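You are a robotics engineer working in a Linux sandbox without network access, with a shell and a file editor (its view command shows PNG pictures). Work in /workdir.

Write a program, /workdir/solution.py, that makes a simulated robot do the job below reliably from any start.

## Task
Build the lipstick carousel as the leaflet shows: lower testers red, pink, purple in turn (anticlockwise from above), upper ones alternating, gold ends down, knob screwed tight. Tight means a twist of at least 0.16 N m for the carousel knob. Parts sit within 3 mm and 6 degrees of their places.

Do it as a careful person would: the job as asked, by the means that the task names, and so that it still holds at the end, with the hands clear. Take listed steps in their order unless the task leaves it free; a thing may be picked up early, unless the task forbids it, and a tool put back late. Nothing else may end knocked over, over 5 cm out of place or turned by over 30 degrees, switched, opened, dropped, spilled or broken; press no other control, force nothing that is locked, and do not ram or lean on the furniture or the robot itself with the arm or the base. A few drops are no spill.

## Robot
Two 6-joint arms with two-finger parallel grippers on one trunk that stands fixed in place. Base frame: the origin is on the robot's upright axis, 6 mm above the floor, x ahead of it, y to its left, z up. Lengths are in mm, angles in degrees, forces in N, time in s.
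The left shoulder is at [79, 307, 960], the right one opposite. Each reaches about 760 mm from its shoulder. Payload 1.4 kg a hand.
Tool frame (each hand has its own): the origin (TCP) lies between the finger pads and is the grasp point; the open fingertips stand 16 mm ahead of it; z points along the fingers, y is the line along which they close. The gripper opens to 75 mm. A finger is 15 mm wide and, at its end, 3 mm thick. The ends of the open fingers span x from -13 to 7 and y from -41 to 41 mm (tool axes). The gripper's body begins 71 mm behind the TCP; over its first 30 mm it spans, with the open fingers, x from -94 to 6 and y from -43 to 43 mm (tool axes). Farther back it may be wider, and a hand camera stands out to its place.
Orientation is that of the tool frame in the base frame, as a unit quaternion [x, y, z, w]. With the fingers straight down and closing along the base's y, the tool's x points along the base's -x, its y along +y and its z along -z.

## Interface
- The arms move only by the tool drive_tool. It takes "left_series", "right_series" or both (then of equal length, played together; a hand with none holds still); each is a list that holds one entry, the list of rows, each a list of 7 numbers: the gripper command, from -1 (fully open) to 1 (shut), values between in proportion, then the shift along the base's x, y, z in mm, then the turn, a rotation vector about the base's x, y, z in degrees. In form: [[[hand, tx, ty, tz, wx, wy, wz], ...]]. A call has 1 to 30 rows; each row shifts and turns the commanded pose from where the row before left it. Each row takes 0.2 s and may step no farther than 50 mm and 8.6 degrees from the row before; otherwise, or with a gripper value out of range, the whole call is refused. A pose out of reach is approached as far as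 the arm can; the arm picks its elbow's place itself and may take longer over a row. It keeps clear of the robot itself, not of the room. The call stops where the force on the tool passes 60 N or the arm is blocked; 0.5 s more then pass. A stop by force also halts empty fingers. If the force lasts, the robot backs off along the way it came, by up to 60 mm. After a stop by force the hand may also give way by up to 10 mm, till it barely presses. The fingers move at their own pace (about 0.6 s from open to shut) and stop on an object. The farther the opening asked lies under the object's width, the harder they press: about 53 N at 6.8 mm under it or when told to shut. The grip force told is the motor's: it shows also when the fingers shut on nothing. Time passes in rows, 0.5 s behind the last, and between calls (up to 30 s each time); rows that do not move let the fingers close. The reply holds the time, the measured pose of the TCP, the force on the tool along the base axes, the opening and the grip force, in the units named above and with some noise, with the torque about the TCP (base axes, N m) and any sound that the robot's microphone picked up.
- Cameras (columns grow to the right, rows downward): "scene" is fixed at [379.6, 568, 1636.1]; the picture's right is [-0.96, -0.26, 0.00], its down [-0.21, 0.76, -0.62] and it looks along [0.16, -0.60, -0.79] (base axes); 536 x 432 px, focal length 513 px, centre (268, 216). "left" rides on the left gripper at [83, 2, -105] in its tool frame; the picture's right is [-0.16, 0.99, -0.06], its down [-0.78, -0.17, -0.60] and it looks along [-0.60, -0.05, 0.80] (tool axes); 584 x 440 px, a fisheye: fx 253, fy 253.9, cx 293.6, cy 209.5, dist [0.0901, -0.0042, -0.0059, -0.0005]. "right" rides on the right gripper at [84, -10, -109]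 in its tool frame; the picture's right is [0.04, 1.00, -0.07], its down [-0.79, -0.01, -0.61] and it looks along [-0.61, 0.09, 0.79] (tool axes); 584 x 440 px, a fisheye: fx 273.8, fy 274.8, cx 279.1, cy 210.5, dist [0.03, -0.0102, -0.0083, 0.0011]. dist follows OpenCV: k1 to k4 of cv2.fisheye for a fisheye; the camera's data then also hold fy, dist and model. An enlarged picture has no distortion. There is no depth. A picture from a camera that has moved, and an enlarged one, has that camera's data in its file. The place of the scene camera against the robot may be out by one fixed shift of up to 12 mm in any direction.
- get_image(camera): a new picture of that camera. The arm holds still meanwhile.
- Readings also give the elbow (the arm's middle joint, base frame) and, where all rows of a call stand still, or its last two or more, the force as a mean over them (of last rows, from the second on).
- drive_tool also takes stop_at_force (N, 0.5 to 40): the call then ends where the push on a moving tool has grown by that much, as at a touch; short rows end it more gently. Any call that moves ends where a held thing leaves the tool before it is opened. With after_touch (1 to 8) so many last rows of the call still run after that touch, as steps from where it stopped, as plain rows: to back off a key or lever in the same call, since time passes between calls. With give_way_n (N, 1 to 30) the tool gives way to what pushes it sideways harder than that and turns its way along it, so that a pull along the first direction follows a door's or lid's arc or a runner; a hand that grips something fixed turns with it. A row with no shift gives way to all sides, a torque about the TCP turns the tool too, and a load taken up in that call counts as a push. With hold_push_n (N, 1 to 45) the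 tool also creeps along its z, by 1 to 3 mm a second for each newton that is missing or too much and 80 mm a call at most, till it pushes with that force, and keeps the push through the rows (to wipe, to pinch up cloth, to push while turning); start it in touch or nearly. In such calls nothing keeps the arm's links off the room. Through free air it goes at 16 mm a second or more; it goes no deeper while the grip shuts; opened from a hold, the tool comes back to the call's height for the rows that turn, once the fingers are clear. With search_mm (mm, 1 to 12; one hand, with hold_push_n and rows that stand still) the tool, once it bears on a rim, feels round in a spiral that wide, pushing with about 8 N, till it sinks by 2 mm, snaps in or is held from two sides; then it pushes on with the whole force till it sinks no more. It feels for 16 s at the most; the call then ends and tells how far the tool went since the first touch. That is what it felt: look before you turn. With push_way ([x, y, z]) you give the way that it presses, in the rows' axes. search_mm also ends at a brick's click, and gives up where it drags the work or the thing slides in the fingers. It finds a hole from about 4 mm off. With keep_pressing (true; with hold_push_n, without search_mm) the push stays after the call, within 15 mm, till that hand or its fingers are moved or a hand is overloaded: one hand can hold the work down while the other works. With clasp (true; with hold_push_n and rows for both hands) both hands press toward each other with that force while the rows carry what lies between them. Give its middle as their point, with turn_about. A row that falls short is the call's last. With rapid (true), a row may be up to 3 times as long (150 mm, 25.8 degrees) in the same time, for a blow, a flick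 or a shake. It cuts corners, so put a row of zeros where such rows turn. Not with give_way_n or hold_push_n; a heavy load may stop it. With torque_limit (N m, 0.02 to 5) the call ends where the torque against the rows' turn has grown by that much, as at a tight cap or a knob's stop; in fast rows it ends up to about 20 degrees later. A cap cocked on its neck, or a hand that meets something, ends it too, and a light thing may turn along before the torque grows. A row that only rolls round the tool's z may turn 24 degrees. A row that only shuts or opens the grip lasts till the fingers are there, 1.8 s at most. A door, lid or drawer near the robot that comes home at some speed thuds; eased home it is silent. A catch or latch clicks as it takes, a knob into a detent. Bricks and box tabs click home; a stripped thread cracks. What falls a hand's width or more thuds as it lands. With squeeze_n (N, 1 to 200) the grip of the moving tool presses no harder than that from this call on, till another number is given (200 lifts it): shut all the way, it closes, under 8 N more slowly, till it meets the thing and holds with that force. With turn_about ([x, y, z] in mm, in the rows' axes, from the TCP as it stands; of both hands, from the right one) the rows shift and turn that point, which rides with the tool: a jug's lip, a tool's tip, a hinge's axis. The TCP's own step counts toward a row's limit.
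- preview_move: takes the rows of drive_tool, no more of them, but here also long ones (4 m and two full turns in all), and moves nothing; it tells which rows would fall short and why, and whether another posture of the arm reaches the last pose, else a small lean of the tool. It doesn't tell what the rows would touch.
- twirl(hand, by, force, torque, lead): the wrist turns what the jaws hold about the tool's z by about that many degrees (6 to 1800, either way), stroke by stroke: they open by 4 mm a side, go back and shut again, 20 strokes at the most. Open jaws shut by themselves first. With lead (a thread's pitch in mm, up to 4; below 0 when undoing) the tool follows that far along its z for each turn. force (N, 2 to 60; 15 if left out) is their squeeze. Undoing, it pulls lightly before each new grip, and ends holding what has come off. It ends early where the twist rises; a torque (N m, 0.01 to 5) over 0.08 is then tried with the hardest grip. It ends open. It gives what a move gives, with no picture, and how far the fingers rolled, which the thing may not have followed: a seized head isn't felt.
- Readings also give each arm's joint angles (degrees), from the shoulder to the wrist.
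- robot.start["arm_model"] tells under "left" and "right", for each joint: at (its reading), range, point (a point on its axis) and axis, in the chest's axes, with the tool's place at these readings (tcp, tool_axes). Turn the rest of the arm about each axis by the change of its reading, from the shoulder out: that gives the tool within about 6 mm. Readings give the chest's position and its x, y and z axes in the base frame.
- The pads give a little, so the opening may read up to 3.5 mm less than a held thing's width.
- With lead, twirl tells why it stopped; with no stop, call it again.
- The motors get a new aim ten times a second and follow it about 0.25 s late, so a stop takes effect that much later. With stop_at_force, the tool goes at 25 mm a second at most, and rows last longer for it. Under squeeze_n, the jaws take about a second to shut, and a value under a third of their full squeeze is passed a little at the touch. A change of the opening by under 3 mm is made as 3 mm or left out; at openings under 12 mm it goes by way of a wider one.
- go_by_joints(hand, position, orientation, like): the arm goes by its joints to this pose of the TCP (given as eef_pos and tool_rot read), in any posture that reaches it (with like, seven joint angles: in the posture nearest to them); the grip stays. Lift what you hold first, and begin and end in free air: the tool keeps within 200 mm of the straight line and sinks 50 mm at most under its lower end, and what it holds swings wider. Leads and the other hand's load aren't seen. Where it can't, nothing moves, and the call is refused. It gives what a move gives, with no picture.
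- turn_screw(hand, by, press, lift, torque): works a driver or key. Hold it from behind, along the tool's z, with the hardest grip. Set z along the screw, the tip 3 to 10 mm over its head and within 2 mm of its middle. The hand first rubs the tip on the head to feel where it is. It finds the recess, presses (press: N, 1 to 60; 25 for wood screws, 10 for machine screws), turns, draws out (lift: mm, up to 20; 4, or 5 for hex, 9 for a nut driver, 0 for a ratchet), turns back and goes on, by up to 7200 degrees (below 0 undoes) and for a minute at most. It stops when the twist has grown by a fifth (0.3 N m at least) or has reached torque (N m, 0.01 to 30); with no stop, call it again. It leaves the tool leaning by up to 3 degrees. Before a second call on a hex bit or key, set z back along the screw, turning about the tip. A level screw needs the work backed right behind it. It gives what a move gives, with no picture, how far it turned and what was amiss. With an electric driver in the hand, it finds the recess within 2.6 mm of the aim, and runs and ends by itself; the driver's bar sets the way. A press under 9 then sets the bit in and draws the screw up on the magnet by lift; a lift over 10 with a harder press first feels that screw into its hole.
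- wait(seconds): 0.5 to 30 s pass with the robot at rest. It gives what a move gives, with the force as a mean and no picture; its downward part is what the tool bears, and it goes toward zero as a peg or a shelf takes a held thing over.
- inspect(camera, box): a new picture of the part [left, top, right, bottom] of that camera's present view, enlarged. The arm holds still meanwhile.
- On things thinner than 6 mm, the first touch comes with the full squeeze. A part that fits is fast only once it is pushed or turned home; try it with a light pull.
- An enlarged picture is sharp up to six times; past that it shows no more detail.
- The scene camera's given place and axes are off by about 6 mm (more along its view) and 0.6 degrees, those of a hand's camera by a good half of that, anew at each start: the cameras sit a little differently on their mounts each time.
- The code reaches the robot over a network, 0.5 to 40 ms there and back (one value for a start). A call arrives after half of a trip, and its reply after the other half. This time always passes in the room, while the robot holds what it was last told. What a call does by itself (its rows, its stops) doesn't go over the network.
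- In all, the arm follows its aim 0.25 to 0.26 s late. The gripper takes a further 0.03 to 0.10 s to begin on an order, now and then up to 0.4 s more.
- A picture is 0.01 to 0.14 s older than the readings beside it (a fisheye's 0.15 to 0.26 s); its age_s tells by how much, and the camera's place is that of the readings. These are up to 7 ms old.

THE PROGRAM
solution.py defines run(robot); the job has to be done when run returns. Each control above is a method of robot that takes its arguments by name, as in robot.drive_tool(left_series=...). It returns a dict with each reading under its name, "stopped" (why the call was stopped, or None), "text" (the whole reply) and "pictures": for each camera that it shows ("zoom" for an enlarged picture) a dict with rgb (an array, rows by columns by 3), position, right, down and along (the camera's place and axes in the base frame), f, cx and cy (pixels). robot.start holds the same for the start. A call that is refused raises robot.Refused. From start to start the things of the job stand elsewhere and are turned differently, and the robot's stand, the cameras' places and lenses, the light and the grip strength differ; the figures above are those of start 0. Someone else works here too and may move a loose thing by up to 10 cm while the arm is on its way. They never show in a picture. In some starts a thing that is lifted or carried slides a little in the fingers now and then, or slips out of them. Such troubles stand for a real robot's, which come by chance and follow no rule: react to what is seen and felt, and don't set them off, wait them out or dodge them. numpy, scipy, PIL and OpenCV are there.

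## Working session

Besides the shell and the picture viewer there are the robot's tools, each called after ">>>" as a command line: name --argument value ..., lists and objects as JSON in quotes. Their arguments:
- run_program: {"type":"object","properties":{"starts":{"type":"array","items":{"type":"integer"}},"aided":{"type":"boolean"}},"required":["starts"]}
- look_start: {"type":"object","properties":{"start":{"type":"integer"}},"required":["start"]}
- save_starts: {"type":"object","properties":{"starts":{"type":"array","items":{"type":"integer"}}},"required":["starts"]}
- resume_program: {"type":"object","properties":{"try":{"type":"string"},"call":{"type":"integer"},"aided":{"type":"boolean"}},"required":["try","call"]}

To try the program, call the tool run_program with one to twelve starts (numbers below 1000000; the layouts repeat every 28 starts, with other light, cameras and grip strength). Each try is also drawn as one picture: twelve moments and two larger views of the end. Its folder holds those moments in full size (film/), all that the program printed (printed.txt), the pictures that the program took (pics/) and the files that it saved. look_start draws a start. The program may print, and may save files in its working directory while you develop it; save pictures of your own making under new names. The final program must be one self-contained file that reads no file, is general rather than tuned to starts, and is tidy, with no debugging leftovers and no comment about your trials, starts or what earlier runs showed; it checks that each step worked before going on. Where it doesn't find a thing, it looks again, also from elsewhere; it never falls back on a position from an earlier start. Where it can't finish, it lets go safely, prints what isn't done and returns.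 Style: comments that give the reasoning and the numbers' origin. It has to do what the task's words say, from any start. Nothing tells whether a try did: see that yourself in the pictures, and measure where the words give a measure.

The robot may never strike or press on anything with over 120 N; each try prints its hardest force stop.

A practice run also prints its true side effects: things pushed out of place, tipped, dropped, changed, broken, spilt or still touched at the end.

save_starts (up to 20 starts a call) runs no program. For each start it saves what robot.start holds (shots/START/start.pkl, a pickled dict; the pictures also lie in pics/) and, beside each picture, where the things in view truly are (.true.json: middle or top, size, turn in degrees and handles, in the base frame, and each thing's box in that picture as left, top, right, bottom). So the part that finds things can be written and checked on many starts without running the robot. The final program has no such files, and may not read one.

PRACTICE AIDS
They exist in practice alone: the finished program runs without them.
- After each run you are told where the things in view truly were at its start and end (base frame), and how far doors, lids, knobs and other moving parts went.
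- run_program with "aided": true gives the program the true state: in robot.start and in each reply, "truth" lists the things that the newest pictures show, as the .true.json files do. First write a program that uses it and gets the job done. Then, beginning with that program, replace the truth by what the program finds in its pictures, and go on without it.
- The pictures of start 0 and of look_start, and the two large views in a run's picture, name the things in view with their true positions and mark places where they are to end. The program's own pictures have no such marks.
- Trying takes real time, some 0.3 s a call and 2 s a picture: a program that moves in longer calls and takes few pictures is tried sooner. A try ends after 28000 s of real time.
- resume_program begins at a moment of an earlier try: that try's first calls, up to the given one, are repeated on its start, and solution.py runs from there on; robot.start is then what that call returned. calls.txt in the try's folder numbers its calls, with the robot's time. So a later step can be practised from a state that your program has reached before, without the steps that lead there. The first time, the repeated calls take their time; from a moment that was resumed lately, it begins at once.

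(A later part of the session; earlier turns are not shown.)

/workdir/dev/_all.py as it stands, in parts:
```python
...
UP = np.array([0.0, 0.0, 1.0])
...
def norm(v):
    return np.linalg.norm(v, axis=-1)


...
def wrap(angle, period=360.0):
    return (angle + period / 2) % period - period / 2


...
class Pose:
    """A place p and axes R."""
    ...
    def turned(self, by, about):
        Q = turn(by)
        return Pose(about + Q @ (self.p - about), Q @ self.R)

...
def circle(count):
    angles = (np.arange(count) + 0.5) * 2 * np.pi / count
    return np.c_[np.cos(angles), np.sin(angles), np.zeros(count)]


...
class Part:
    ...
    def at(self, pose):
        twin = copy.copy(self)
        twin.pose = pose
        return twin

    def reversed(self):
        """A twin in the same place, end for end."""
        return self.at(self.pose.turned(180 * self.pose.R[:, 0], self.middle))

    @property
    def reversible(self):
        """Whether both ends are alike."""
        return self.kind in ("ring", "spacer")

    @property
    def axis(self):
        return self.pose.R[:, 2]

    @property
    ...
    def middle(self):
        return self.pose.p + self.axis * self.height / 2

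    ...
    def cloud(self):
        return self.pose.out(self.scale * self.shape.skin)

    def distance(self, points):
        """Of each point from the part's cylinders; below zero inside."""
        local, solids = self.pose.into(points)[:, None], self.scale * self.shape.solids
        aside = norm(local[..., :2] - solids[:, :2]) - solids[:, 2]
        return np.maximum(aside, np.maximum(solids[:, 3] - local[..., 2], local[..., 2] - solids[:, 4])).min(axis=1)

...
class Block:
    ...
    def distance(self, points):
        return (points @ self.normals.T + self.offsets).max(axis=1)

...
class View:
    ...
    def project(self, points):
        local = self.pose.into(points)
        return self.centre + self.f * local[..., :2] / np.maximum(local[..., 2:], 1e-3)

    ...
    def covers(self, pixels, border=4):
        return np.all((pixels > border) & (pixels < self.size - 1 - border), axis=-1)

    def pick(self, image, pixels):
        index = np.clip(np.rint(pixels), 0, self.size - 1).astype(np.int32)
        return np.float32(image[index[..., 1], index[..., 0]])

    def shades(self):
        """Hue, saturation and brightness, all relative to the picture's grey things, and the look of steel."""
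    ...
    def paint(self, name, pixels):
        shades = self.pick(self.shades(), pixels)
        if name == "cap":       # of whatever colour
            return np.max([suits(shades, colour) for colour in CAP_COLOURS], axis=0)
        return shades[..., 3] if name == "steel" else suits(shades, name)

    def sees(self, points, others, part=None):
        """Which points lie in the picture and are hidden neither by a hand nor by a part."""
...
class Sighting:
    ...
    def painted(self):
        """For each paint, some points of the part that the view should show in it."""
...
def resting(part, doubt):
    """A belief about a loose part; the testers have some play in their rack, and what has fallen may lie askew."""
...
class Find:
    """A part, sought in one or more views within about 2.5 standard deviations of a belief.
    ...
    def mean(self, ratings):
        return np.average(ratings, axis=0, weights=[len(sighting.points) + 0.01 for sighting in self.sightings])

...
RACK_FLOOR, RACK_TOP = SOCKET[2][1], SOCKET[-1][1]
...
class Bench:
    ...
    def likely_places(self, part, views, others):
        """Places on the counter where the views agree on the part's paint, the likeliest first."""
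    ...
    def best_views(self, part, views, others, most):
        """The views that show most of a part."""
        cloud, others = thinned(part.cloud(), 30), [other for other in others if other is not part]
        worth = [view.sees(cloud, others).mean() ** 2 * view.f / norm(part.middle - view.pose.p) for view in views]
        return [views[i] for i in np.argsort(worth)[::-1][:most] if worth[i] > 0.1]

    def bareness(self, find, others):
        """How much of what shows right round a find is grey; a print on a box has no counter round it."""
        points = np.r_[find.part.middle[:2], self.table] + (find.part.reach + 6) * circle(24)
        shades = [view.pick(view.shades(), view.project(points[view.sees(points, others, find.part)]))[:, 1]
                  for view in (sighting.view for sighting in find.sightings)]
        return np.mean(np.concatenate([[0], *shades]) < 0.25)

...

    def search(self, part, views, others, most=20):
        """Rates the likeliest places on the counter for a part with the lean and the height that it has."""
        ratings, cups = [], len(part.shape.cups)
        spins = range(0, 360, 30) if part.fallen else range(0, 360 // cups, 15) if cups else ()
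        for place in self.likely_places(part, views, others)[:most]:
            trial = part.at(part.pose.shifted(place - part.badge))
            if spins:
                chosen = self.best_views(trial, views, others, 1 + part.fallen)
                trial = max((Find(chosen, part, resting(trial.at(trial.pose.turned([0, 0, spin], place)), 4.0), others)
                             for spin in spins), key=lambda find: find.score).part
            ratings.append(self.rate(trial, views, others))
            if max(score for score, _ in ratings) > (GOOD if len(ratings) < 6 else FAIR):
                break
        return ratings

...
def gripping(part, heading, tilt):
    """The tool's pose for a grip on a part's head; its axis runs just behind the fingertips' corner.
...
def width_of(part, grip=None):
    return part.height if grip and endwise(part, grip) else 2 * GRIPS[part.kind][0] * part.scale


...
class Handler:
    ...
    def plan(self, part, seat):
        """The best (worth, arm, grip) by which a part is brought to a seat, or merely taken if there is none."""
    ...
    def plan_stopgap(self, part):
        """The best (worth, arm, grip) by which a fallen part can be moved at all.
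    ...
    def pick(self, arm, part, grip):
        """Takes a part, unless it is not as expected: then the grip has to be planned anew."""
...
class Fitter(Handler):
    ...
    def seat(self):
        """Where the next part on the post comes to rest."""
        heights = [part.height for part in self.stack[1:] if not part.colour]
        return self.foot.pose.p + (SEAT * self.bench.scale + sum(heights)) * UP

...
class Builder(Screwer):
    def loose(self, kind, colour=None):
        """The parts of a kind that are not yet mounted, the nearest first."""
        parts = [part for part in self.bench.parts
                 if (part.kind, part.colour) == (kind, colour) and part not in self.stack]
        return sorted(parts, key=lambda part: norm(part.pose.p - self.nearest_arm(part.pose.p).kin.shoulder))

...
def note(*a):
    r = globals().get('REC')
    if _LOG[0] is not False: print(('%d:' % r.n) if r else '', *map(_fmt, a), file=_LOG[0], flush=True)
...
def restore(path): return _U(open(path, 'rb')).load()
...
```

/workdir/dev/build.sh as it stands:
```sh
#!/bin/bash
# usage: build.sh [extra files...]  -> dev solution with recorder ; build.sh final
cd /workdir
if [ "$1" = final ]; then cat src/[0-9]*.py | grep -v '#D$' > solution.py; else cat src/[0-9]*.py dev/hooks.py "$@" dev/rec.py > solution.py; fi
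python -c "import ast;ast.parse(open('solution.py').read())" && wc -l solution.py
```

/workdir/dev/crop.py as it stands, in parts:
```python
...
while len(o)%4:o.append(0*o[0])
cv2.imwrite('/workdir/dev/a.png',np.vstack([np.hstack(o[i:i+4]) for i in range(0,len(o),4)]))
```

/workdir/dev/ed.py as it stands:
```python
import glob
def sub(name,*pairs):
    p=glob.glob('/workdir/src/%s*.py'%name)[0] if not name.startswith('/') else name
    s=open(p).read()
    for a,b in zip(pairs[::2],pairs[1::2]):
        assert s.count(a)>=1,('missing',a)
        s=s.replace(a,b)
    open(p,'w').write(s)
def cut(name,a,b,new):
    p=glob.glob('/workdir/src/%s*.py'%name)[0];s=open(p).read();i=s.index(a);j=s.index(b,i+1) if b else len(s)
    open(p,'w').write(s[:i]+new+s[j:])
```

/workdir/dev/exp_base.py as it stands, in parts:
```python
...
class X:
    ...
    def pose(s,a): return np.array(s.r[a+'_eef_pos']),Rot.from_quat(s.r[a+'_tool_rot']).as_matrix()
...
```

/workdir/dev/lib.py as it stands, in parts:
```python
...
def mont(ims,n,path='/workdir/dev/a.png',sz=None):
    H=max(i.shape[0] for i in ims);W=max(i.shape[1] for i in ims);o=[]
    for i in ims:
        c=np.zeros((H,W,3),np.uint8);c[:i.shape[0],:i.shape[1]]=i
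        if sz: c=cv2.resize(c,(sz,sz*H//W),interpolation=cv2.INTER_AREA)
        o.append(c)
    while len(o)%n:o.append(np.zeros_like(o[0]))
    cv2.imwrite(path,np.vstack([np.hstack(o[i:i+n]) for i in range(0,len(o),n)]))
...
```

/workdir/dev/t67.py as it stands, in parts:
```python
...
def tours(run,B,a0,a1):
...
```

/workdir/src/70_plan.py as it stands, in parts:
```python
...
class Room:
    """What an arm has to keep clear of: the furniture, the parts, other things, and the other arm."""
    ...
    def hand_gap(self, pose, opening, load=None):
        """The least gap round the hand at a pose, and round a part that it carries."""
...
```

```bash
cd /workdir; cat /tmp/g1.txt /tmp/g2.txt | grep LOOSE | sed 's/053_start//' | awk '{k=$1" "$4" "$(NF-3)*0+($(NF-3)>20)" "$(NF-1); if(k!=p){printf "\n%s",$0}else{printf " %s",$NF}; p=k}'; echo; echo; cat /tmp/g1.txt /tmp/g2.txt | grep RATE | grep "sunk -1" | sed 's/053_start//;s/RATE //;s/ tester//;s/ sunk -1//' | head -150
```

```text
113 117 LOOSE red tester [ 465. -132.  790.] lean 1 sunk 16 0.66/8 0.73/8 0.75/8 0.68/10 0.72/10 0.73/10
113 206 LOOSE purple tester [ 428. -163.  790.] lean 1 sunk 16 1.00/8 1.00/8 1.00/8 1.00/8
113 240 LOOSE pink tester [ 455. -196.  790.] lean 1 sunk 16 0.83/8 0.90/8 0.90/8 0.83/8 0.87/8 0.89/8
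113 347 LOOSE red tester [449. -16. 758.] lean 91 sunk -1 0.98/16 0.97/16
119 118 LOOSE red tester [ 455. -323.  785.] lean 1 sunk 16 0.67/10 0.70/10 0.53/8 0.64/8
119 203 LOOSE purple tester [ 416. -209.  785.] lean 0 sunk 16 0.97/8 1.00/8
119 236 LOOSE pink tester [ 429. -247.  786.] lean 0 sunk 16 0.89/8 0.98/8 0.65/10 0.73/10 0.75/10
119 320 LOOSE red tester [ 450. -158.  756.] lean 90 sunk -1 1.00/10 - 1.00/10 1.00/16 1.00/16 1.00/15 1.00/7 1.00/6 0.72/15 0.98/16 1.00/16 1.00/16
119 459 LOOSE purple tester [ 509. -348.  785.] lean 0 sunk 16 0.52/8 0.76/10
119 492 LOOSE pink tester [ 483. -271.  785.] lean 0 sunk 16 0.40/8 0.53/10
119 595 LOOSE pink tester [ 457. -143.  757.] lean 91 sunk -1 1.00/16 1.00/16
119 714 LOOSE brown tester [ 441. -286.  785.] lean 1 sunk 16 0.64/10 0.74/10 0.75/10 0.36/8 0.61/8 0.63/8
119 812 LOOSE orange tester [ 464. -361.  784.] lean 1 sunk 16 0.73/8 0.75/8 0.75/8 0.53/10 0.66/10 0.61/10
119 912 LOOSE brown tester [ 420. -268.  766.] lean 109 sunk -1 0.97/16 0.98/16 1.00/16 1.00/16 1.00/16 1.00/16
119 979 LOOSE orange tester [ 749. -106.  805.] lean 124 sunk -1 0.54/13 0.46/13 0.50/13 0.46/13 0.51/13
122 116 LOOSE red tester [ 436. -285.  773.] lean 1 sunk 16 0.69/10 0.81/10 0.83/10 0.76/4 - -
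122 208 LOOSE purple tester [ 471. -338.  773.] lean 1 sunk 16 0.73/8 0.80/8 0.80/8
122 243 LOOSE pink tester [ 492. -256.  773.] lean 0 sunk 16 0.37/8 0.53/8 0.51/8 0.53/8 0.67/8 0.66/8
122 342 LOOSE red tester [ 479. -183.  772.] lean 1 sunk 16 - -
122 403 LOOSE red tester [ 397. -189.  742.] lean 91 sunk -1 0.92/15 - - 1.00/15 1.00/16 1.00/16
122 445 LOOSE purple tester [ 468. -163.  773.] lean 0 sunk 16 0.78/8 0.82/8 0.81/8
122 486 LOOSE pink tester [ 460. -263.  761.] lean 94 sunk -1 0.83/16 1.00/16 1.00/16 1.00/16 1.00/16 1.00/16 1.00/16 1.00/16 1.00/16 1.00/16
122 684 LOOSE brown tester [ 447. -245.  772.] lean 1 sunk 16 0.80/8 0.81/8
122 707 LOOSE orange tester [ 424. -327.  773.] lean 0 sunk 16 1.00/8 1.00/8 1.00/8 0.13/6 0.35/5 0.33/6
122 811 LOOSE brown tester [ 479. -299.  774.] lean 1 sunk 16 0.49/10 0.67/10 0.72/10
122 855 LOOSE orange tester [ 496. -236.  758.] lean 80 sunk -1 0.79/16 0.77/16 1.00/16 1.00/16 1.00/16 0.74/16 0.79/16 0.80/16 1.00/16 0.86/16 1.00/16 1.00/16
137 110 LOOSE red tester [ 418. -349.  781.] lean 1 sunk 16 0.88/8 0.92/8 0.91/8 - - -
137 202 LOOSE purple tester [ 443. -229.  782.] lean 0 sunk 16 0.78/8 0.75/8 0.77/8
137 234 LOOSE pink tester [ 435. -270.  781.] lean 0 sunk 16 0.75/8 0.75/8 - - -
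137 329 LOOSE brown tester [ 427. -309.  782.] lean 0 sunk 16 0.79/10 0.80/10
137 340 LOOSE brown tester [ 616. -232.  777.] lean 1 sunk -1 1.00/16
137 343 LOOSE red tester [ 452. -301.  754.] lean 89 sunk -1 0.74/16 0.69/16 0.70/16 0.68/16 0.60/16 0.64/16 0.68/16 0.65/16
137 413 LOOSE orange tester [ 488. -289.  781.] lean 1 sunk 16 0.30/8 0.42/8 0.42/8
137 426 LOOSE orange tester [ 566. -380.  777.] lean 1 sunk -1 -
137 429 LOOSE brown tester [ 469. -368.  781.] lean 0 sunk 16 0.67/8 0.80/8 0.79/8
137 442 LOOSE brown tester [ 572. -305.  777.] lean 0 sunk -1 1.00/16
137 495 LOOSE red tester [ 459. -315.  757.] lean 90 sunk -1 0.50/16 0.45/16 0.68/16 0.64/16 0.94/16 1.00/16 1.00/16 1.00/16 1.00/16 1.00/16 1.00/16 1.00/16
137 669 LOOSE purple tester [ 467. -406.  781.] lean 1 sunk 16 0.62/8 0.75/10 0.76/10
137 704 LOOSE pink tester [ 440. -110.  750.] lean 90 sunk -1 0.96/16 0.92/16 0.82/16 0.83/16
137 880 LOOSE brown tester [ 575. -306.  775.] lean 2 sunk -1 1.00/16 1.00/16 1.00/16 1.00/16 1.00/16 1.00/16
137 980 LOOSE orange tester [ 423. -395.  781.] lean 0 sunk 16 0.91/8 0.90/8 0.92/8
137 1043 LOOSE orange tester [ 566. -380.  777.] lean 0 sunk -1 0.63/16 0.64/15

113 173 red [452. -14. 756.] lean 91 score 0.77 0.95/16 0.78/16 0.81/16
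113 296 red [452. -14. 756.] lean 91 score 0.76 0.92/16 0.72/16 0.78/16
113 296 pink [ 457. -195.  787.] lean 0 score 0.63 0.23/16 0.01/15 0.20/16
119 172 red [ 453. -159.  751.] lean 91 score 0.81 1.00/16 0.94/16 0.95/16
119 290 red [ 453. -159.  753.] lean 89 score 0.81 1.00/16 0.98/16 0.93/16
119 290 pink [ 431. -247.  784.] lean 0 score 0.68 0.21/16 0.00/5 0.04/15
119 390 red [ 634. -123.  755.] lean 89 score 0.58 0.62/16 0.54/16 0.63/16
119 390 red [ 634. -124.  755.] lean 89 score 0.58 0.62/16 0.47/16 0.58/16
119 390 red [ 634. -123.  755.] lean 89 score 0.59 0.62/16 0.61/16 0.63/16
119 390 red [ 621. -145.  774.] lean 83 score 0.58 0.87/15 0.00/16 0.57/16
119 390 red [ 622. -143.  772.] lean 84 score 0.56 0.00/16 0.84/15 0.52/16
119 390 red [ 615. -157.  783.] lean 81 score 0.49 0.86/15 0.58/15 0.00/16
119 390 red [ 608. -158.  770.] lean 46 score 0.43 - - 0.00/16
119 392 red [ 633. -119.  757.] lean 91 score 0.81 1.00/16
119 588 pink [ 458. -141.  755.] lean 90 score 0.79 0.91/16 0.61/16 1.00/16
119 770 brown [ 550. -544.  757.] lean 106 score 0.51 0.81/16 0.46/16 0.79/16
119 770 brown [ 421. -269.  766.] lean 108 score 0.57 0.77/16 0.78/16 0.67/16
119 770 brown [ 540. -552.  763.] lean 56 score 0.49 0.68/15 - 0.92/10
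119 770 brown [ 568. -538.  752.] lean 72 score 0.53 0.18/16 0.13/11 0.00/15
119 770 brown [ 421. -269.  766.] lean 107 score 0.56 0.81/16 0.75/16 0.73/16
119 770 brown [809. 182. 788.] lean 79 score 0.46 0.00/10 - 0.00/16
119 770 brown [ 527. -536.  779.] lean 66 score 0.46 0.92/16 - 0.96/15
119 770 brown [801. 190. 792.] lean 76 score 0.53 - - 0.00/16
119 770 brown [807. 181. 780.] lean 48 score 0.49 - - 0.00/16
119 770 brown [ 529. -548.  777.] lean 57 score 0.47 0.37/15 0.76/10 0.47/10
119 770 brown [806. 180. 781.] lean 49 score 0.48 0.00/5 - 0.00/16
119 770 brown [ 524. -541.  783.] lean 54 score 0.46 0.93/15 0.82/15 -
119 770 brown [814. -22. 802.] lean 57 score 0.48 - - -
119 770 brown [ 521. -539.  790.] lean 47 score 0.48 1.00/3 0.66/16 -
119 770 brown [ 414. -292.  786.] lean 41 score 0.49 - 0.00/15 0.00/16
119 770 brown [806. -19. 808.] lean 60 score 0.47 - - -
119 770 brown [ 417. -295.  790.] lean 42 score 0.48 - 0.00/10 0.00/16
119 772 brown [ 422. -270.  768.] lean 110 score 0.73 0.62/16
119 870 brown [ 421. -269.  766.] lean 107 score 0.55 0.72/16 0.85/16 0.67/16
119 870 orange [ 547. -581.  751.] lean 63 score 0.48 0.06/16 - 0.15/16
119 870 orange [ 532. -558.  771.] lean 71 score 0.51 0.11/16 - 0.19/16
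119 870 orange [ 530. -552.  780.] lean 43 score 0.58 - 0.38/16 -
119 870 orange [ 751. -102.  801.] lean 117 score 0.64 0.83/13 0.00/16 0.83/13
119 870 orange [ 535. -556.  771.] lean 43 score 0.56 - 0.14/15 -
119 870 orange [ 779. -120.  783.] lean 61 score 0.52 - 0.00/13 -
119 870 orange [ 535. -556.  771.] lean 38 score 0.52 - 0.13/16 -
119 870 orange [ 779. -120.  783.] lean 60 score 0.51 - 0.00/16 -
119 870 orange [ 524. -549.  789.] lean 41 score 0.56 - 0.53/16 -
119 870 orange [ 766. -111.  792.] lean 31 score 0.43 0.00/16 0.00/16 0.00/16
119 870 orange [ 523. -547.  790.] lean 41 score 0.58 - 0.50/16 -
119 870 orange [ 517. -543.  798.] lean 39 score 0.48 - 0.18/16 -
119 870 orange [ 516. -542.  801.] lean 40 score 0.50 - 0.18/16 -
119 872 orange [ 751. -102.  802.] lean 116 score 0.85 0.62/13
119 1032 orange [ 532. -537.  774.] lean 113 score 0.48 0.08/16 0.70/13 0.11/16
119 1032 orange [ 554. -555.  765.] lean 109 score 0.47 0.80/16 0.22/16 0.84/16
119 1032 orange [ 528. -536.  778.] lean 111 score 0.47 0.07/16 0.63/13 0.14/16
119 1032 orange [ 527. -536.  779.] lean 109 score 0.45 0.07/16 0.65/13 0.14/16
119 1032 orange [ 532. -557.  770.] lean 70 score 0.51 0.15/16 - 0.17/16
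119 1032 orange [760. -96. 796.] lean 110 score 0.45 0.01/16 0.75/13 0.02/16
119 1032 orange [ 751. -103.  800.] lean 117 score 0.67 1.00/13 0.00/16 0.75/13
119 1032 orange [ 753. -104.  799.] lean 117 score 0.67 1.00/13 0.00/16 0.80/13
119 1032 orange [ 534. -555.  772.] lean 44 score 0.53 - 0.14/16 -
119 1032 orange [ 792. -130.  774.] lean 62 score 0.50 - 0.00/10 -
119 1032 orange [ 532. -554.  776.] lean 43 score 0.55 - 0.20/16 -
119 1032 orange [ 780. -122.  782.] lean 60 score 0.46 - 0.00/10 -
119 1032 orange [ 524. -548.  788.] lean 40 score 0.52 - 0.51/16 -
119 1032 orange [ 517. -543.  799.] lean 40 score 0.51 - 0.19/16 -
119 1032 orange [ 518. -542.  798.] lean 41 score 0.48 - 0.23/16 -
119 1032 orange [ 516. -542.  800.] lean 40 score 0.51 - 0.17/16 -
119 1034 orange [ 753. -101.  799.] lean 118 score 0.85 0.62/13
119 1096 orange [ 548. -583.  750.] lean 64 score 0.49 0.03/16 - 0.10/16
119 1096 orange [ 549. -547.  753.] lean 86 score 0.44 0.66/16 0.75/15 0.68/16
119 1096 orange [ 555. -556.  764.] lean 110 score 0.47 0.81/16 0.24/16 0.80/16
119 1096 orange [ 540. -573.  759.] lean 63 score 0.52 0.06/16 - 0.14/16
119 1096 orange [ 529. -537.  779.] lean 111 score 0.47 0.07/16 0.52/13 0.17/16
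119 1096 orange [ 793. -127.  769.] lean 81 score 0.44 0.00/5 0.62/11 0.42/12
119 1096 orange [ 541. -560.  762.] lean 46 score 0.53 - 0.04/16 -
119 1096 orange [ 527. -536.  781.] lean 110 score 0.46 0.06/16 0.53/13 0.19/16
119 1096 orange [761. -97. 796.] lean 111 score 0.45 0.07/16 0.77/13 0.08/16
119 1096 orange [ 531. -551.  779.] lean 39 score 0.56 - 0.28/16 -
119 1096 orange [ 753. -104.  800.] lean 117 score 0.64 0.93/13 0.00/16 0.82/13
119 1096 orange [ 534. -555.  772.] lean 43 score 0.54 - 0.18/16 -
119 1096 orange [ 781. -123.  781.] lean 60 score 0.47 - 0.00/11 -
119 1096 orange [ 535. -554.  773.] lean 38 score 0.57 - 0.12/16 -
119 1096 orange [ 772. -117.  788.] lean 63 score 0.50 - 0.00/15 -
119 1096 orange [ 527. -551.  783.] lean 42 score 0.52 - 0.61/16 -
119 1096 orange [ 767. -113.  791.] lean 30 score 0.42 0.00/16 0.00/16 0.00/16
119 1096 orange [ 523. -547.  790.] lean 40 score 0.56 - 0.48/16 -
119 1096 orange [ 520. -544.  795.] lean 40 score 0.53 - 0.34/16 -
119 1096 orange [ 517. -542.  799.] lean 40 score 0.53 - 0.19/16 -
119 1096 orange [ 513. -539.  806.] lean 40 score 0.49 - - 0.01/16
119 1098 orange [ 750. -102.  799.] lean 119 score 0.85 0.64/13
119 1160 orange [ 542. -576.  756.] lean 63 score 0.46 0.07/16 - 0.18/16
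119 1160 orange [ 531. -535.  776.] lean 112 score 0.42 0.06/16 0.71/13 0.11/16
119 1160 orange [ 528. -538.  778.] lean 108 score 0.49 0.06/16 0.72/13 0.15/16
119 1160 orange [ 548. -539.  760.] lean 85 score 0.45 0.91/16 0.70/16 0.83/16
119 1160 orange [ 533. -557.  770.] lean 70 score 0.53 0.10/16 - 0.19/16
119 1160 orange [ 751. -101.  801.] lean 117 score 0.65 1.00/13 0.00/16 0.91/13
119 1160 orange [ 528. -550.  782.] lean 43 score 0.56 - 0.38/16 -
119 1160 orange [ 751. -101.  802.] lean 117 score 0.65 1.00/13 0.00/16 0.88/13
119 1160 orange [ 534. -556.  773.] lean 38 score 0.52 - 0.21/16 -
119 1160 orange [ 791. -127.  777.] lean 61 score 0.48 - 0.00/10 -
119 1160 orange [ 534. -555.  773.] lean 44 score 0.56 - 0.22/16 -
119 1160 orange [ 778. -119.  785.] lean 61 score 0.47 - 0.00/10 -
119 1160 orange [ 524. -547.  789.] lean 40 score 0.56 - 0.55/16 -
119 1160 orange [ 522. -546.  792.] lean 41 score 0.58 - 0.51/16 -
119 1160 orange [ 519. -544.  795.] lean 40 score 0.46 - 0.37/16 -
119 1160 orange [ 512. -539.  806.] lean 40 score 0.48 - - 0.05/16
119 1160 orange [ 517. -542.  799.] lean 40 score 0.50 - 0.19/16 -
119 1160 orange [560. -90. 908.] lean 48 score 0.49 0.26/16 0.15/16 0.00/16
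119 1162 orange [ 752. -102.  802.] lean 116 score 0.77 0.62/13
119 1224 orange [ 546. -581.  752.] lean 63 score 0.48 0.04/15 - 0.16/16
119 1224 orange [ 552. -546.  756.] lean 104 score 0.45 0.83/16 0.47/16 0.78/16
119 1224 orange [ 544. -579.  755.] lean 61 score 0.47 0.06/15 - 0.16/16
119 1224 orange [ 529. -538.  779.] lean 111 score 0.47 0.06/16 0.64/13 0.17/16
119 1224 orange [ 545. -544.  760.] lean 80 score 0.44 0.74/16 0.82/15 0.69/16
119 1224 orange [ 532. -558.  771.] lean 71 score 0.51 0.11/16 - 0.22/16
119 1224 orange [ 525. -549.  785.] lean 46 score 0.55 - 0.53/16 -
119 1224 orange [ 752. -103.  800.] lean 117 score 0.63 0.85/13 0.00/16 0.75/13
119 1224 orange [ 534. -556.  772.] lean 46 score 0.57 - 0.21/16 -
119 1224 orange [ 780. -123.  782.] lean 64 score 0.51 - 0.00/15 -
119 1224 orange [ 534. -555.  773.] lean 46 score 0.55 - 0.23/16 -
119 1224 orange [ 779. -122.  783.] lean 63 score 0.49 - 0.00/14 -
119 1224 orange [ 524. -548.  788.] lean 42 score 0.50 - 0.62/16 -
119 1224 orange [ 523. -546.  789.] lean 41 score 0.57 - 0.58/16 -
119 1224 orange [563. -76. 907.] lean 32 score 0.60 0.70/16 0.56/15 0.71/13
119 1226 orange [ 750. -102.  799.] lean 118 score 0.86 0.65/13
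122 172 red [ 482. -183.  770.] lean 0 score 0.57 0.13/16 0.04/15 0.04/16
122 172 red [ 482. -189.  794.] lean 110 score 0.46 0.00/16 0.00/16 0.00/16
122 172 red [ 482. -189.  770.] lean 38 score 0.42 0.00/16 0.04/16 -
122 172 red [ 482. -190.  770.] lean 43 score 0.43 0.00/16 0.07/16 -
122 299 pink [ 463. -262.  761.] lean 94 score 0.79 0.84/16 0.75/16 0.49/16
122 396 pink [ 463. -262.  762.] lean 94 score 0.79 0.97/16 0.69/16 0.38/16
122 396 red [ 372. -182.  768.] lean 2 score 0.53 - - 0.00/10
122 396 red [ 398. -188.  739.] lean 91 score 0.70 0.87/16 0.70/16 0.77/16
122 560 pink [ 417. -510.  741.] lean 89 score 0.63 0.57/16 0.88/16 0.34/16
122 560 pink [ 417. -510.  742.] lean 89 score 0.62 0.57/16 0.88/16 0.33/16
122 560 pink [ 408. -500.  760.] lean 97 score 0.50 0.38/16 0.67/16 0.31/16
122 560 pink [ 413. -504.  759.] lean 58 score 0.49 0.92/16 0.70/16 0.44/16
122 560 pink [ 412. -503.  762.] lean 56 score 0.48 0.96/16 0.78/16 0.38/16
122 560 pink [ 407. -480.  783.] lean 38 score 0.42 0.90/10 1.00/5 0.31/16
122 562 pink [ 417. -510.  739.] lean 86 score 0.94 1.00/16
122 763 orange [ 495. -234.  756.] lean 82 score 0.69 0.71/16 0.94/16 0.95/16
122 763 orange [ 495. -234.  756.] lean 83 score 0.70 0.73/16 0.92/16 0.98/16
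122 923 orange [546. -97. 742.] lean 90 score 0.76 0.77/16 0.73/16 0.74/16
137 166 red [ 452. -304.  760.] lean 98 score 0.56 0.59/16 0.72/16 0.88/14
137 168 red [ 453. -303.  761.] lean 103 score 0.64 0.69/16
137 290 red [ 453. -301.  756.] lean 97 score 0.58 0.71/16 0.77/16 0.30/6
137 290 pink [ 440. -108.  749.] lean 89 score 0.76 0.89/16 0.81/16 0.97/16
137 406 pink [ 440. -108.  749.] lean 89 score 0.76 0.88/16 0.89/16 0.90/16
137 406 red [ 460. -313.  756.] lean 89 score 0.64 0.58/16 0.85/16 0.88/16
137 406 brown [ 617. -231.  775.] lean 0 score 0.90 0.82/16 0.75/16 0.75/16
137 488 pink [ 440. -108.  749.] lean 90 score 0.77 0.87/16 0.97/16 1.00/16
137 488 orange [ 565. -380.  777.] lean 0 score 0.87 0.91/8 0.87/15 0.81/16
137 488 brown [ 573. -305.  776.] lean 0 score 0.78 1.00/15 0.80/15 0.90/16
```

```bash
cd /workdir; cp -r src src_old10; cat > /tmp/e.py <<'E'
import sys;sys.path.insert(0,'/workdir/dev')
from ed import *
cut('60','    def bareness(','    def search(','''    def plausibility(self, find, others):
        """From 0 to 1, against look-alikes: the other goods have the caps' colours, and the leaflet shows the kit."""
        part, views = find.part, [sighting.view for sighting in find.sightings]

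        def shades_round(centre, radius):
            points = centre + radius * circle(24)
            return np.vstack([np.zeros(4)] + [view.pick(view.shades(), view.project(points[seen]))
                                              for view in views for seen in [view.sees(points, others, part)]]).T[1:3]

        if part.colour:
            worth = min(1.0, 0.6 + 2 * find.best_paint("gold"))
            if part.sunk > 0 and part.pose.p[2] < self.table + RACK_TOP / 2:     # round it lies the rack's dark floor
                saturation, brightness = shades_round(part.pose.p, 18)
                worth *= 1 - np.mean((saturation < 0.25) & (brightness > 0.6))
        else:       # a print on a box has no grey counter round it
            saturation, _ = shades_round(np.r_[part.middle[:2], self.table], part.reach + 6)
            worth = min(1.0, 0.4 + np.mean(saturation < 0.25)) * (0.92 if part.fallen else 1.0)
        if part.fallen and abs(wrap(part.lean, 90)) > (18 if part.colour else 10):     # it must lean on something
            props = others + [other for other in self.parts if other.kind == "socket"]
            worth *= any(prop.distance(part.cloud()).min() < 5 for prop in props if part.colour or prop.radius > 50)
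        return worth

    def rate(self, part, views, others):
        """Seeks a part about where it is thought to be; gives the score, and a twin at the pose found."""
        find = Find(self.best_views(part, views, others, 3), part, resting(part, 2.0), others)
        score = find.score * self.plausibility(find, others)
        note('  candidate', part, find.part.middle, find.part.lean, find.score, score)  #D
        return score * all(other.distance(find.part.middle[None])[0] > 5 for other in others), find.part

''')
sub('30','''    @property
    def score(self):''','''    def best_paint(self, paint):
        """How well one of the part's paints shows in the best view; 1 if it is hidden from all."""
        return max((sighting.view.paint(paint, sighting.view.project(points)).mean() for sighting in self.sightings
                    for name, points in sighting.painted().items() if name == paint), default=1.0)

    @property
    def score(self):''')
E
python /tmp/e.py; ls /tmp/b_*; cat dev/zl.py; python dev/zl.py 054_start161; cat runs/054_start161/printed.txt; cat dev/x_aisle.py; cat dev/multi.sh
```

```text
/tmp/b_054_start159.pkl
/tmp/b_054_start161.pkl
import glob,json,sys,numpy as np
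o=[]
for f in sorted(glob.glob('/workdir/runs/%s/pics/*zoom.json'%sys.argv[1]),key=lambda f:int(f.split('/')[-1].split('_')[0])):
    n=int(f.split('/')[-1].split('_')[0]);c=json.load(open(f))
    if c['f']<330:o.append(n)
print(o)
[6, 8, 10, 13, 15, 18, 20, 22, 25, 31, 33, 35, 38, 40, 43, 45, 47, 50, 78, 80, 82, 85, 87, 89, 92, 94, 96, 102, 104, 106, 109, 111, 113, 116, 118, 120, 149, 151, 153, 155, 157, 160, 162, 164, 166, 172, 174, 176, 178, 180, 182, 185, 187, 189, 207, 213, 215, 217, 219, 221, 223, 225, 228, 230, 235, 237, 239, 241, 243, 246, 248, 250, 252, 275, 277, 279, 281, 283, 285, 288, 290, 292, 297, 299, 301, 303, 305, 307, 310, 312, 314, 335, 340, 342, 344, 346, 348, 350, 353, 355, 357, 362, 364, 366, 368, 370, 372, 374, 376, 379, 404, 406, 409, 411, 413, 415, 417, 419, 421, 426, 428, 430, 432, 434, 436, 439, 441, 443, 465, 467, 469, 471, 473, 475, 478, 480, 482, 487, 489, 491, 493, 495, 497, 499, 501, 503]
Trouble: the left arm stopped: stopped in row 9 (left hand): the held thing left the tool; the commanded pose is now the measured one.
Trouble: the ring is not seen where it should be.
Trouble: the ring is not seen where it should be.
Trouble: the ring is not seen where it should be.
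Trouble: the ring is not seen where it should be.
Trouble: the ring is not seen where it should be.
Trouble: the ring is not seen where it should be.
Trouble: the ring is not seen where it should be.
Not finished, for the ring is not seen where it should be. Still to do: large plate, small plate, drum, red tester, pink tester, purple tester, orange tester, brown tester, pink tester, purple tester, orange tester, brown tester, spacer, knob, ring, ring, red tester, tightening the knob.

def adopt(b,robot):
    for a in b.bench.arms:
        a.robot=robot;a.held=None;a.read(robot.start);a.command=a.kin.forward(a.reading.joints)[0];a.grip=-1.0
def experiment(b):
    B=b.bench;adopt(b,REC)
    plate=b.plates()[-1];free=[i for i in range(4) if i not in plate.riders][0]
    b.spin_plate(plate,202-bearing(cup_of(plate,free)-plate.pose.p));b.spin_plate(b.plates()[0],-6)
    b.part=p=b.loose('tester','orange')[0]
    b.resurvey()
    n,step=len(b.stack),Builder.step
    Builder.step=lambda s: step(s) or len(s.stack)>n
    b.build();print('mounted',b.stack[-1])
#!/bin/bash
# multi.sh extra RUN:CALL ...   embeds several checkpoints, chosen by the arm's pose
cd /workdir; X=$1; shift
python - "$@" <<'P'
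import sys,base64,zlib,pickle
E=pickle.load(open('dev/edges.pkl','rb'));C=[]
for a in sys.argv[1:]:
    r,n=a.split(':');e=E.get(r)
    C.append((int(n),e and (e[0].tolist(),e[1].tolist()),base64.b64encode(zlib.compress(open(f'runs/{r}/ck_{n}.pkl','rb').read())).decode()))
open('/tmp/res.py','w').write(f'''
def run(robot):
    import base64,zlib,io
    C=[(n,e,_U(io.BytesIO(zlib.decompress(base64.b64decode(s)))).load()) for n,e,s in {C!r}]
    robot.n,e,b=min(C,key=lambda c:sum(norm(a.reading.joints-np.array(robot.start[a.side+"_joint angles"])[JOINTS]) for a in c[2].bench.arms))
    if e: b.bench.edge=Pose([e[0][0],0,b.bench.table],e[1])
    globals().get('experiment',Builder.build)(b)
''')
P
dev/build.sh /tmp/res.py $X
```

```bash
cd /workdir/dev; cat > t74.py <<'E'
from t67 import *
b=restore('/tmp/b_054_start161.pkl');B=b.bench
print([(str(p),p.pose.p.round()) for p in B.parts if not p.colour and p.kind!='socket'],B.table)
V=tours('054_start161',B,149,189);print(len(V))
P=np.array([633,242,761.]);ims=[]
for v in sorted(V,key=lambda v:norm(v.pose.p-P))[:8]:
    c=v.project(P)
    if v.covers(c):
        r=int(70*v.f/norm(v.pose.p-P));ims.append(cv2.resize(cv2.getRectSubPix(v.rgb,(2*r,2*r),tuple(map(float,c)))[::-1,::-1,::-1].copy(),(400,400),interpolation=cv2.INTER_CUBIC))
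mont(ims,4)
b.part=min(b.loose('ring'),key=lambda p:norm(p.pose.p-P));print(b.part.pose.p)
others=[p for p in B.parts if p is not b.part and p.kind!='socket']
for lean in (0,25):
  for spin in range(0,360,45) if lean else [0]:
    t=b.part.at(Pose(P-4.5*UP)); t.pose=t.pose.turned([lean,0,0],P).turned([0,0,spin],P);B.rate(t,V,others)
for z in (750,761,770):
    t=b.part.at(Pose([0,0,z-4.5]));print(z,B.likely_places(t,V,others)[:8].round().tolist(),B.likely_places(t,V,[])[:8].round().tolist())
E
python t74.py
```

```text
[('foot', array([543., -19., 745.])), ('large plate', array([659., 224., 745.])), ('small plate', array([439., 175., 745.])), ('drum', array([ 751., -112.,  745.])), ('spacer', array([505., 347., 745.])), ('knob', array([ 603., -275.,  745.])), ('ring', array([596., 313., 745.])), ('ring', array([642.,  92., 745.]))] 744.9343108024933
18
[596.47 312.85 744.91]
   candidate ring [633.57 237.79 760.86] 0.01 0.38 0.38
   candidate ring [632.96 241.85 760.52] 29.76 0.66 0.61
   candidate ring [632.54 241.53 761.28] 28.24 0.66 0.61
   candidate ring [631.21 239.39 760.66] 17.47 0.36 0.33
   candidate ring [634.57 241.33 762.58] 21.25 0.28 0.26
   candidate ring [634.19 240.48 762.03] 28.53 0.32 0.30
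   candidate ring [634.11 240.13 761.96] 23.09 0.35 0.32
   candidate ring [634.28 239.25 760.85] 19.47 0.48 0.44
   candidate ring [635.44 239.20 760.25] 26.53 0.51 0.47
750 [[778.0, 28.0, 750.0], [754.0, 396.0, 750.0], [758.0, 324.0, 750.0], [770.0, 132.0, 750.0], [402.0, -360.0, 750.0], [590.0, 200.0, 750.0], [758.0, 248.0, 750.0], [442.0, -212.0, 750.0]] [[642.0, 88.0, 750.0], [778.0, 28.0, 750.0], [754.0, 396.0, 750.0], [758.0, 324.0, 750.0], [770.0, 132.0, 750.0], [402.0, -360.0, 750.0], [590.0, 200.0, 750.0], [758.0, 248.0, 750.0]]
761 [[638.0, 92.0, 761.0], [766.0, 28.0, 761.0], [746.0, 324.0, 761.0], [746.0, 396.0, 761.0], [758.0, 124.0, 761.0], [762.0, 180.0, 761.0], [630.0, 244.0, 761.0], [746.0, 256.0, 761.0]] [[638.0, 92.0, 761.0], [766.0, 28.0, 761.0], [746.0, 324.0, 761.0], [746.0, 396.0, 761.0], [758.0, 124.0, 761.0], [762.0, 180.0, 761.0], [630.0, 244.0, 761.0], [746.0, 256.0, 761.0]]
770 [[738.0, 316.0, 770.0], [786.0, 8.0, 770.0], [754.0, 40.0, 770.0], [734.0, 388.0, 770.0], [750.0, 120.0, 770.0], [798.0, -540.0, 770.0], [778.0, 416.0, 770.0], [750.0, 192.0, 770.0]] [[738.0, 316.0, 770.0], [786.0, 8.0, 770.0], [754.0, 40.0, 770.0], [734.0, 388.0, 770.0], [750.0, 120.0, 770.0], [798.0, -540.0, 770.0], [778.0, 416.0, 770.0], [750.0, 192.0, 770.0]]
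```

View /workdir/dev/a.png

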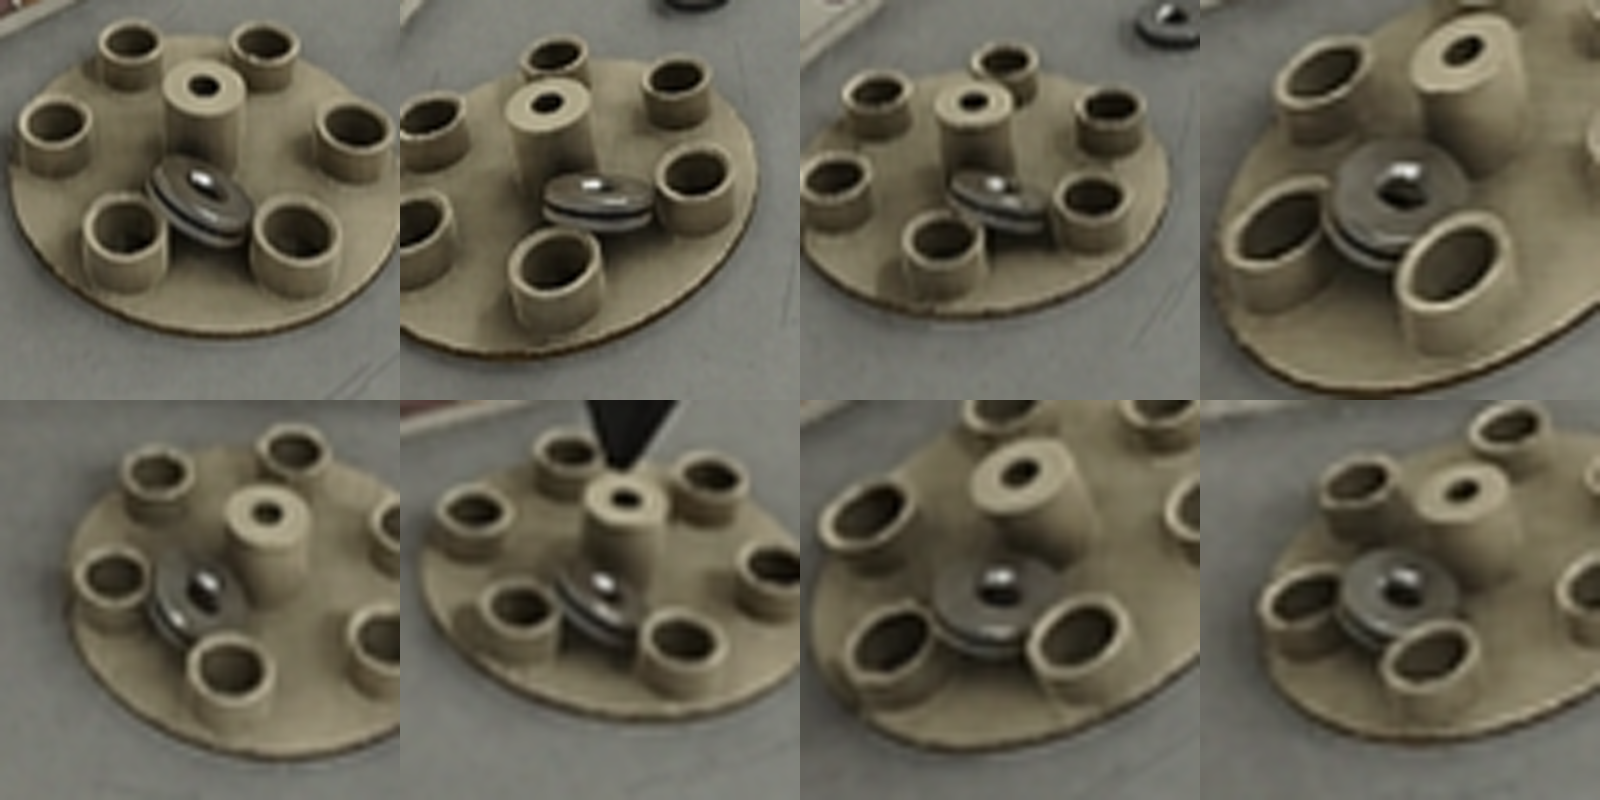

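```bash
cd /workdir/dev; cat > t75.py <<'E'
from t67 import *
b=restore('/tmp/b_054_start161.pkl');B=b.bench
V=tours('054_start161',B,149,189)
P=np.array([633,242,761.])
b.part=p=min(b.loose('ring'),key=lambda p:norm(p.pose.p-P))
others=[q for q in B.parts if q is not p and q.kind!='socket']
t=p.at(Pose(P-4.5*UP)); t.pose=t.pose.turned([25,0,0],P);p.pose=B.rate(t,V,others)[1].pose
print(p.axis,p.lean)
t0=time.time();b.plan(p,b.seat());b.plan(p,None);b.plan_stopgap(p);print(time.time()-t0)
arm=B.left;room=Room(B,arm,[p])
for slack in (14,8):
  for tilt in (0,20,45):
    print(slack,tilt,[(h,round(room.hand_gap(gripping(p,h,tilt),width_of(p)+slack),1)) for h in range(-180,180,20)])
E
python t75.py; cat ../src/70_plan.py
```

```text
   candidate ring [632.96 241.85 760.52] 29.76 0.66 0.61
[-0.01 -0.5   0.87] 29.764621029559212
 plan ring [633.02 244.11 756.58] -0.44 left <[629.4 243.7 774. ] h-70.4 t31.4>
 plan ring [633.02 244.11 756.58] -0.44 left <[629.4 243.7 774. ] h-70.4 t31.4>
 waist ring [632.96 241.85 760.52] [-0.01 -0.50 0.87] -20.00 None None None
1.595550298690796
14 0 [(-180, np.float64(-0.3)), (-160, np.float64(-0.4)), (-140, np.float64(-3.1)), (-120, np.float64(-4.3)), (-100, np.float64(-4.4)), (-80, np.float64(-4.5)), (-60, np.float64(-4.2)), (-40, np.float64(-3.3)), (-20, np.float64(-0.5)), (0, np.float64(-2.6)), (20, np.float64(-3.7)), (40, np.float64(-4.7)), (60, np.float64(-2.7)), (80, np.float64(-2.4)), (100, np.float64(-1.5)), (120, np.float64(-0.6)), (140, np.float64(-2.2)), (160, np.float64(-2.8))]
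14 20 [(-180, np.float64(-0.0)), (-160, np.float64(-0.3)), (-140, np.float64(-4.0)), (-120, np.float64(-4.6)), (-100, np.float64(-4.0)), (-80, np.float64(-2.4)), (-60, np.float64(-3.1)), (-40, np.float64(-1.3)), (-20, np.float64(-0.1)), (0, np.float64(-0.1)), (20, np.float64(-2.4)), (40, np.float64(-4.0)), (60, np.float64(-4.1)), (80, np.float64(-3.2)), (100, np.float64(-2.3)), (120, np.float64(-1.5)), (140, np.float64(-2.0)), (160, np.float64(-1.8))]
14 45 [(-180, np.float64(0.8)), (-160, np.float64(-4.9)), (-140, np.float64(-4.7)), (-120, np.float64(-3.9)), (-100, np.float64(-2.7)), (-80, np.float64(-2.1)), (-60, np.float64(-1.6)), (-40, np.float64(-2.4)), (-20, np.float64(-1.4)), (0, np.float64(1.8)), (20, np.float64(-7.0)), (40, np.float64(-15.9)), (60, np.float64(-35.1)), (80, np.float64(-45.3)), (100, np.float64(-45.4)), (120, np.float64(-38.2)), (140, np.float64(-22.0)), (160, np.float64(-0.9))]
8 0 [(-180, np.float64(-0.5)), (-160, np.float64(-0.0)), (-140, np.float64(-3.9)), (-120, np.float64(-3.2)), (-100, np.float64(-4.0)), (-80, np.float64(-2.8)), (-60, np.float64(-3.8)), (-40, np.float64(-3.1)), (-20, np.float64(-0.0)), (0, np.float64(-2.5)), (20, np.float64(-4.2)), (40, np.float64(-4.6)), (60, np.float64(-2.1)), (80, np.float64(-1.6)), (100, np.float64(-1.5)), (120, np.float64(-1.6)), (140, np.float64(-2.1)), (160, np.float64(-2.4))]
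8 20 [(-180, np.float64(-0.1)), (-160, np.float64(-0.0)), (-140, np.float64(-3.6)), (-120, np.float64(-4.4)), (-100, np.float64(-2.8)), (-80, np.float64(-1.8)), (-60, np.float64(-2.4)), (-40, np.float64(-1.4)), (-20, np.float64(-0.0)), (0, np.float64(-1.4)), (20, np.float64(-2.7)), (40, np.float64(-3.6)), (60, np.float64(-4.4)), (80, np.float64(-3.0)), (100, np.float64(-1.6)), (120, np.float64(-1.2)), (140, np.float64(-2.6)), (160, np.float64(-1.5))]
8 45 [(-180, np.float64(-1.7)), (-160, np.float64(-5.6)), (-140, np.float64(-4.7)), (-120, np.float64(-2.8)), (-100, np.float64(-1.9)), (-80, np.float64(-1.7)), (-60, np.float64(-2.2)), (-40, np.float64(-2.6)), (-20, np.float64(-1.1)), (0, np.float64(-0.0)), (20, np.float64(-7.0)), (40, np.float64(-15.9)), (60, np.float64(-35.1)), (80, np.float64(-45.3)), (100, np.float64(-45.4)), (120, np.float64(-38.2)), (140, np.float64(-22.0)), (160, np.float64(-0.1))]
# --------------------------------------------------------------------------
# Keeping clear: gaps, the choice of poses, and routes
# --------------------------------------------------------------------------

AMPLE = 14.0        # the gap kept on the way: the arm cuts corners and swings by a few mm
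ENOUGH = 6.0        # the gap wanted at a grip or a fit, where the hand is steered by sight
# The shop's furniture that can be within reach: a shelf unit behind the left shoulder (its corner's
# x and y) and the wall at the counter's left end (y), measured on pictures, less a margin of some centimetres.
SHELF, WALL = (175.0, 350.0), 620.0


class Room:
    """What an arm has to keep clear of: the furniture, the parts, other things, and the other arm."""

    def __init__(self, bench, arm, without=(), rival=None):
        self.arm, self.table = arm, bench.table
        parts = [part for part in bench.parts if part is not arm.held and part not in without]
        self.points = np.vstack([bench.clutter, *(part.cloud() for part in parts)])
        self.rival = np.vstack(arm.other.balls(arm.other.posture_for(rival)[0] if rival else arm.other.posture)[1:])

    def hand_gap(self, pose, opening, load=None):
        """The least gap round the hand at a pose, and round a part that it carries."""
        local = pose.into(self.points)
        local = local[np.all(np.abs(local + 87 * UP) < np.array([100, 58, 103]) + AMPLE, axis=1)]
        gap = AMPLE
        for block, shift in self.arm.shape.blocks(opening):
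            # The fingers are meant to come close to the counter.
            gap = block.distance(local - shift).min(initial=gap)
            gap = min(gap, pose.out(block.corners + shift)[:, 2].min() - self.table + ENOUGH * shift.any())
        if load:
            near = self.points[norm(self.points - load.middle) < load.reach + AMPLE]
            gap = min(load.distance(near).min(initial=gap), load.cloud()[:, 2].min() - self.table,
                      load.distance(self.rival).min() - BALL)
        return gap

    def arm_gap(self, posture):
        """The tool's pose in a posture, and the least gap round the arm's links."""
        tool, links, hand = self.arm.balls(posture)
        high = self.points[self.points[:, 2] > links[:, 2].min() - BALL - AMPLE]
        balls = np.vstack([links, hand])
        return tool, min(cdist(links, high).min(initial=1e3), links[:, 2].min() - self.table,
                         np.maximum(hand[:, 0] - SHELF[0], SHELF[1] - hand[:, 1]).min(), WALL - balls[:, 1].max(),
                         cdist(balls, self.rival).min() - BALL) - BALL

    def gaps_along(self, poses, opening):
        """The gaps on a path through poses, the cheap checks first; a pose out of reach has none."""
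        for pose in poses:
            yield self.hand_gap(pose, opening) if self.arm.kin.may_reach(pose) else 0
        for pose in poses:
            posture, short = self.arm.posture_for(pose)
            yield self.arm_gap(posture)[1] - AMPLE + ENOUGH if short < 0.3 else 0
        for pose in between(poses, 10, 5):
            yield self.hand_gap(pose, opening)

    def choose(self, options, opening, least=-20.0):
        """The best of paths (cost, poses, tag) as (worth, poses, tag); worth is the gap less the cost."""
        best = (least, None, None)
        for cost, poses, tag in sorted(options, key=lambda option: option[0]):
            for gap in itertools.accumulate(self.gaps_along(poses, opening), min, initial=ENOUGH):
                if gap - cost <= best[0] or gap < 0.5:
                    break
            else:
                best = (gap - cost, poses, tag)
        return best

    def gap(self, posture):
        arm = self.arm
        tool, gap = self.arm_gap(posture)
        return min(gap, self.hand_gap(tool, arm.opening, arm.held and arm.held.at(tool @ arm.hold)))

    def length(self, a, b):
        """How far the hand's outer parts go from one posture to another: 3 mm for a degree of its turn."""
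        poses = [self.arm.kin.forward(posture)[0] for posture in (a, (a + b) / 2, b)]
        return sum(norm(step[:3]) + 3 * norm(step[3:]) for step in (poses[1].minus(poses[0]), poses[2].minus(poses[1])))

    def route(self, goal, wanted):
        """The shortest chain of postures to a pose with that gap, by way of places above and behind both ends."""
        arm = self.arm
        nodes = [arm.posture, arm.posture_for(goal)[0]]
        gaps, tolls = [self.gap(node) for node in nodes], [0, 0]

        def clear(i, j):
            # Near a tight end the gap may be as small as there, but it has to widen on the way.
            length = self.length(nodes[i], nodes[j])
            shares = np.random.default_rng(0).permutation(np.linspace(0, 1, int(length / 14) + 3)[1:-1])
            return all(self.gap(nodes[i] + share * (nodes[j] - nodes[i])) + 1.5
                       > min(wanted, gaps[i] + 0.05 * share * length, gaps[j] + 0.05 * (1 - share) * length)
                       for share in shares)

        if clear(0, 1):
            return nodes
        for end, pose in enumerate((arm.pose, goal)):
            back = unit((arm.kin.shoulder - pose.p) * [1, 1, 0])
            for rise, retreat in itertools.product((0, 45, 65, 100, 180, 270), (0, 45, 90, 190)):
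                if (rise or retreat) and pose.p[2] + rise < self.table + 370:
                    node = arm.kin.inverse(pose.shifted(rise * UP + retreat * back), nodes[end])[0]
                    if self.gap(node) >= AMPLE:
                        # Farther back is the counter's edge, over which a load should not be swung.
                        nodes, gaps, tolls = nodes + [node], gaps + [AMPLE], tolls + [4 * retreat * bool(arm.held)]
        spots = np.array([self.arm.kin.forward(node)[0].out([[0, 0, 0], [80, 0, -100]]).ravel() for node in nodes])
        costs, checked = cdist(spots, spots) + 40 + tolls, set()
        while True:
            before = shortest_path(costs, indices=0, return_predecessors=True)[1]
            chain = [1]
            while before[chain[0]] >= 0:
                chain.insert(0, before[chain[0]])
            if chain[0] != 0:
                return None
            for leg in zip(chain, chain[1:]):
                if leg not in checked and not clear(*leg):
                    costs[leg] = 0      # no edge
                    break
                checked.add(leg)
            else:
                return [nodes[i] for i in chain]

    def travel(self, goal):
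        """Each leg starts and ends gently, so that the arm neither cuts corners nor jerks its load."""
        chain, postures = self.route(goal, AMPLE) or self.route(goal, ENOUGH + 2), []
        if not chain:
            raise Trouble(f"the {self.arm.side} arm has no clear way")
        for a, b in zip(chain, chain[1:]):
            shares = (1 - np.cos(np.linspace(0, np.pi, int(self.length(a, b) / 32) + 4)[1:])) / 2
            postures += list(a + np.outer(shares, b - a))
        self.arm.move(postures)
```

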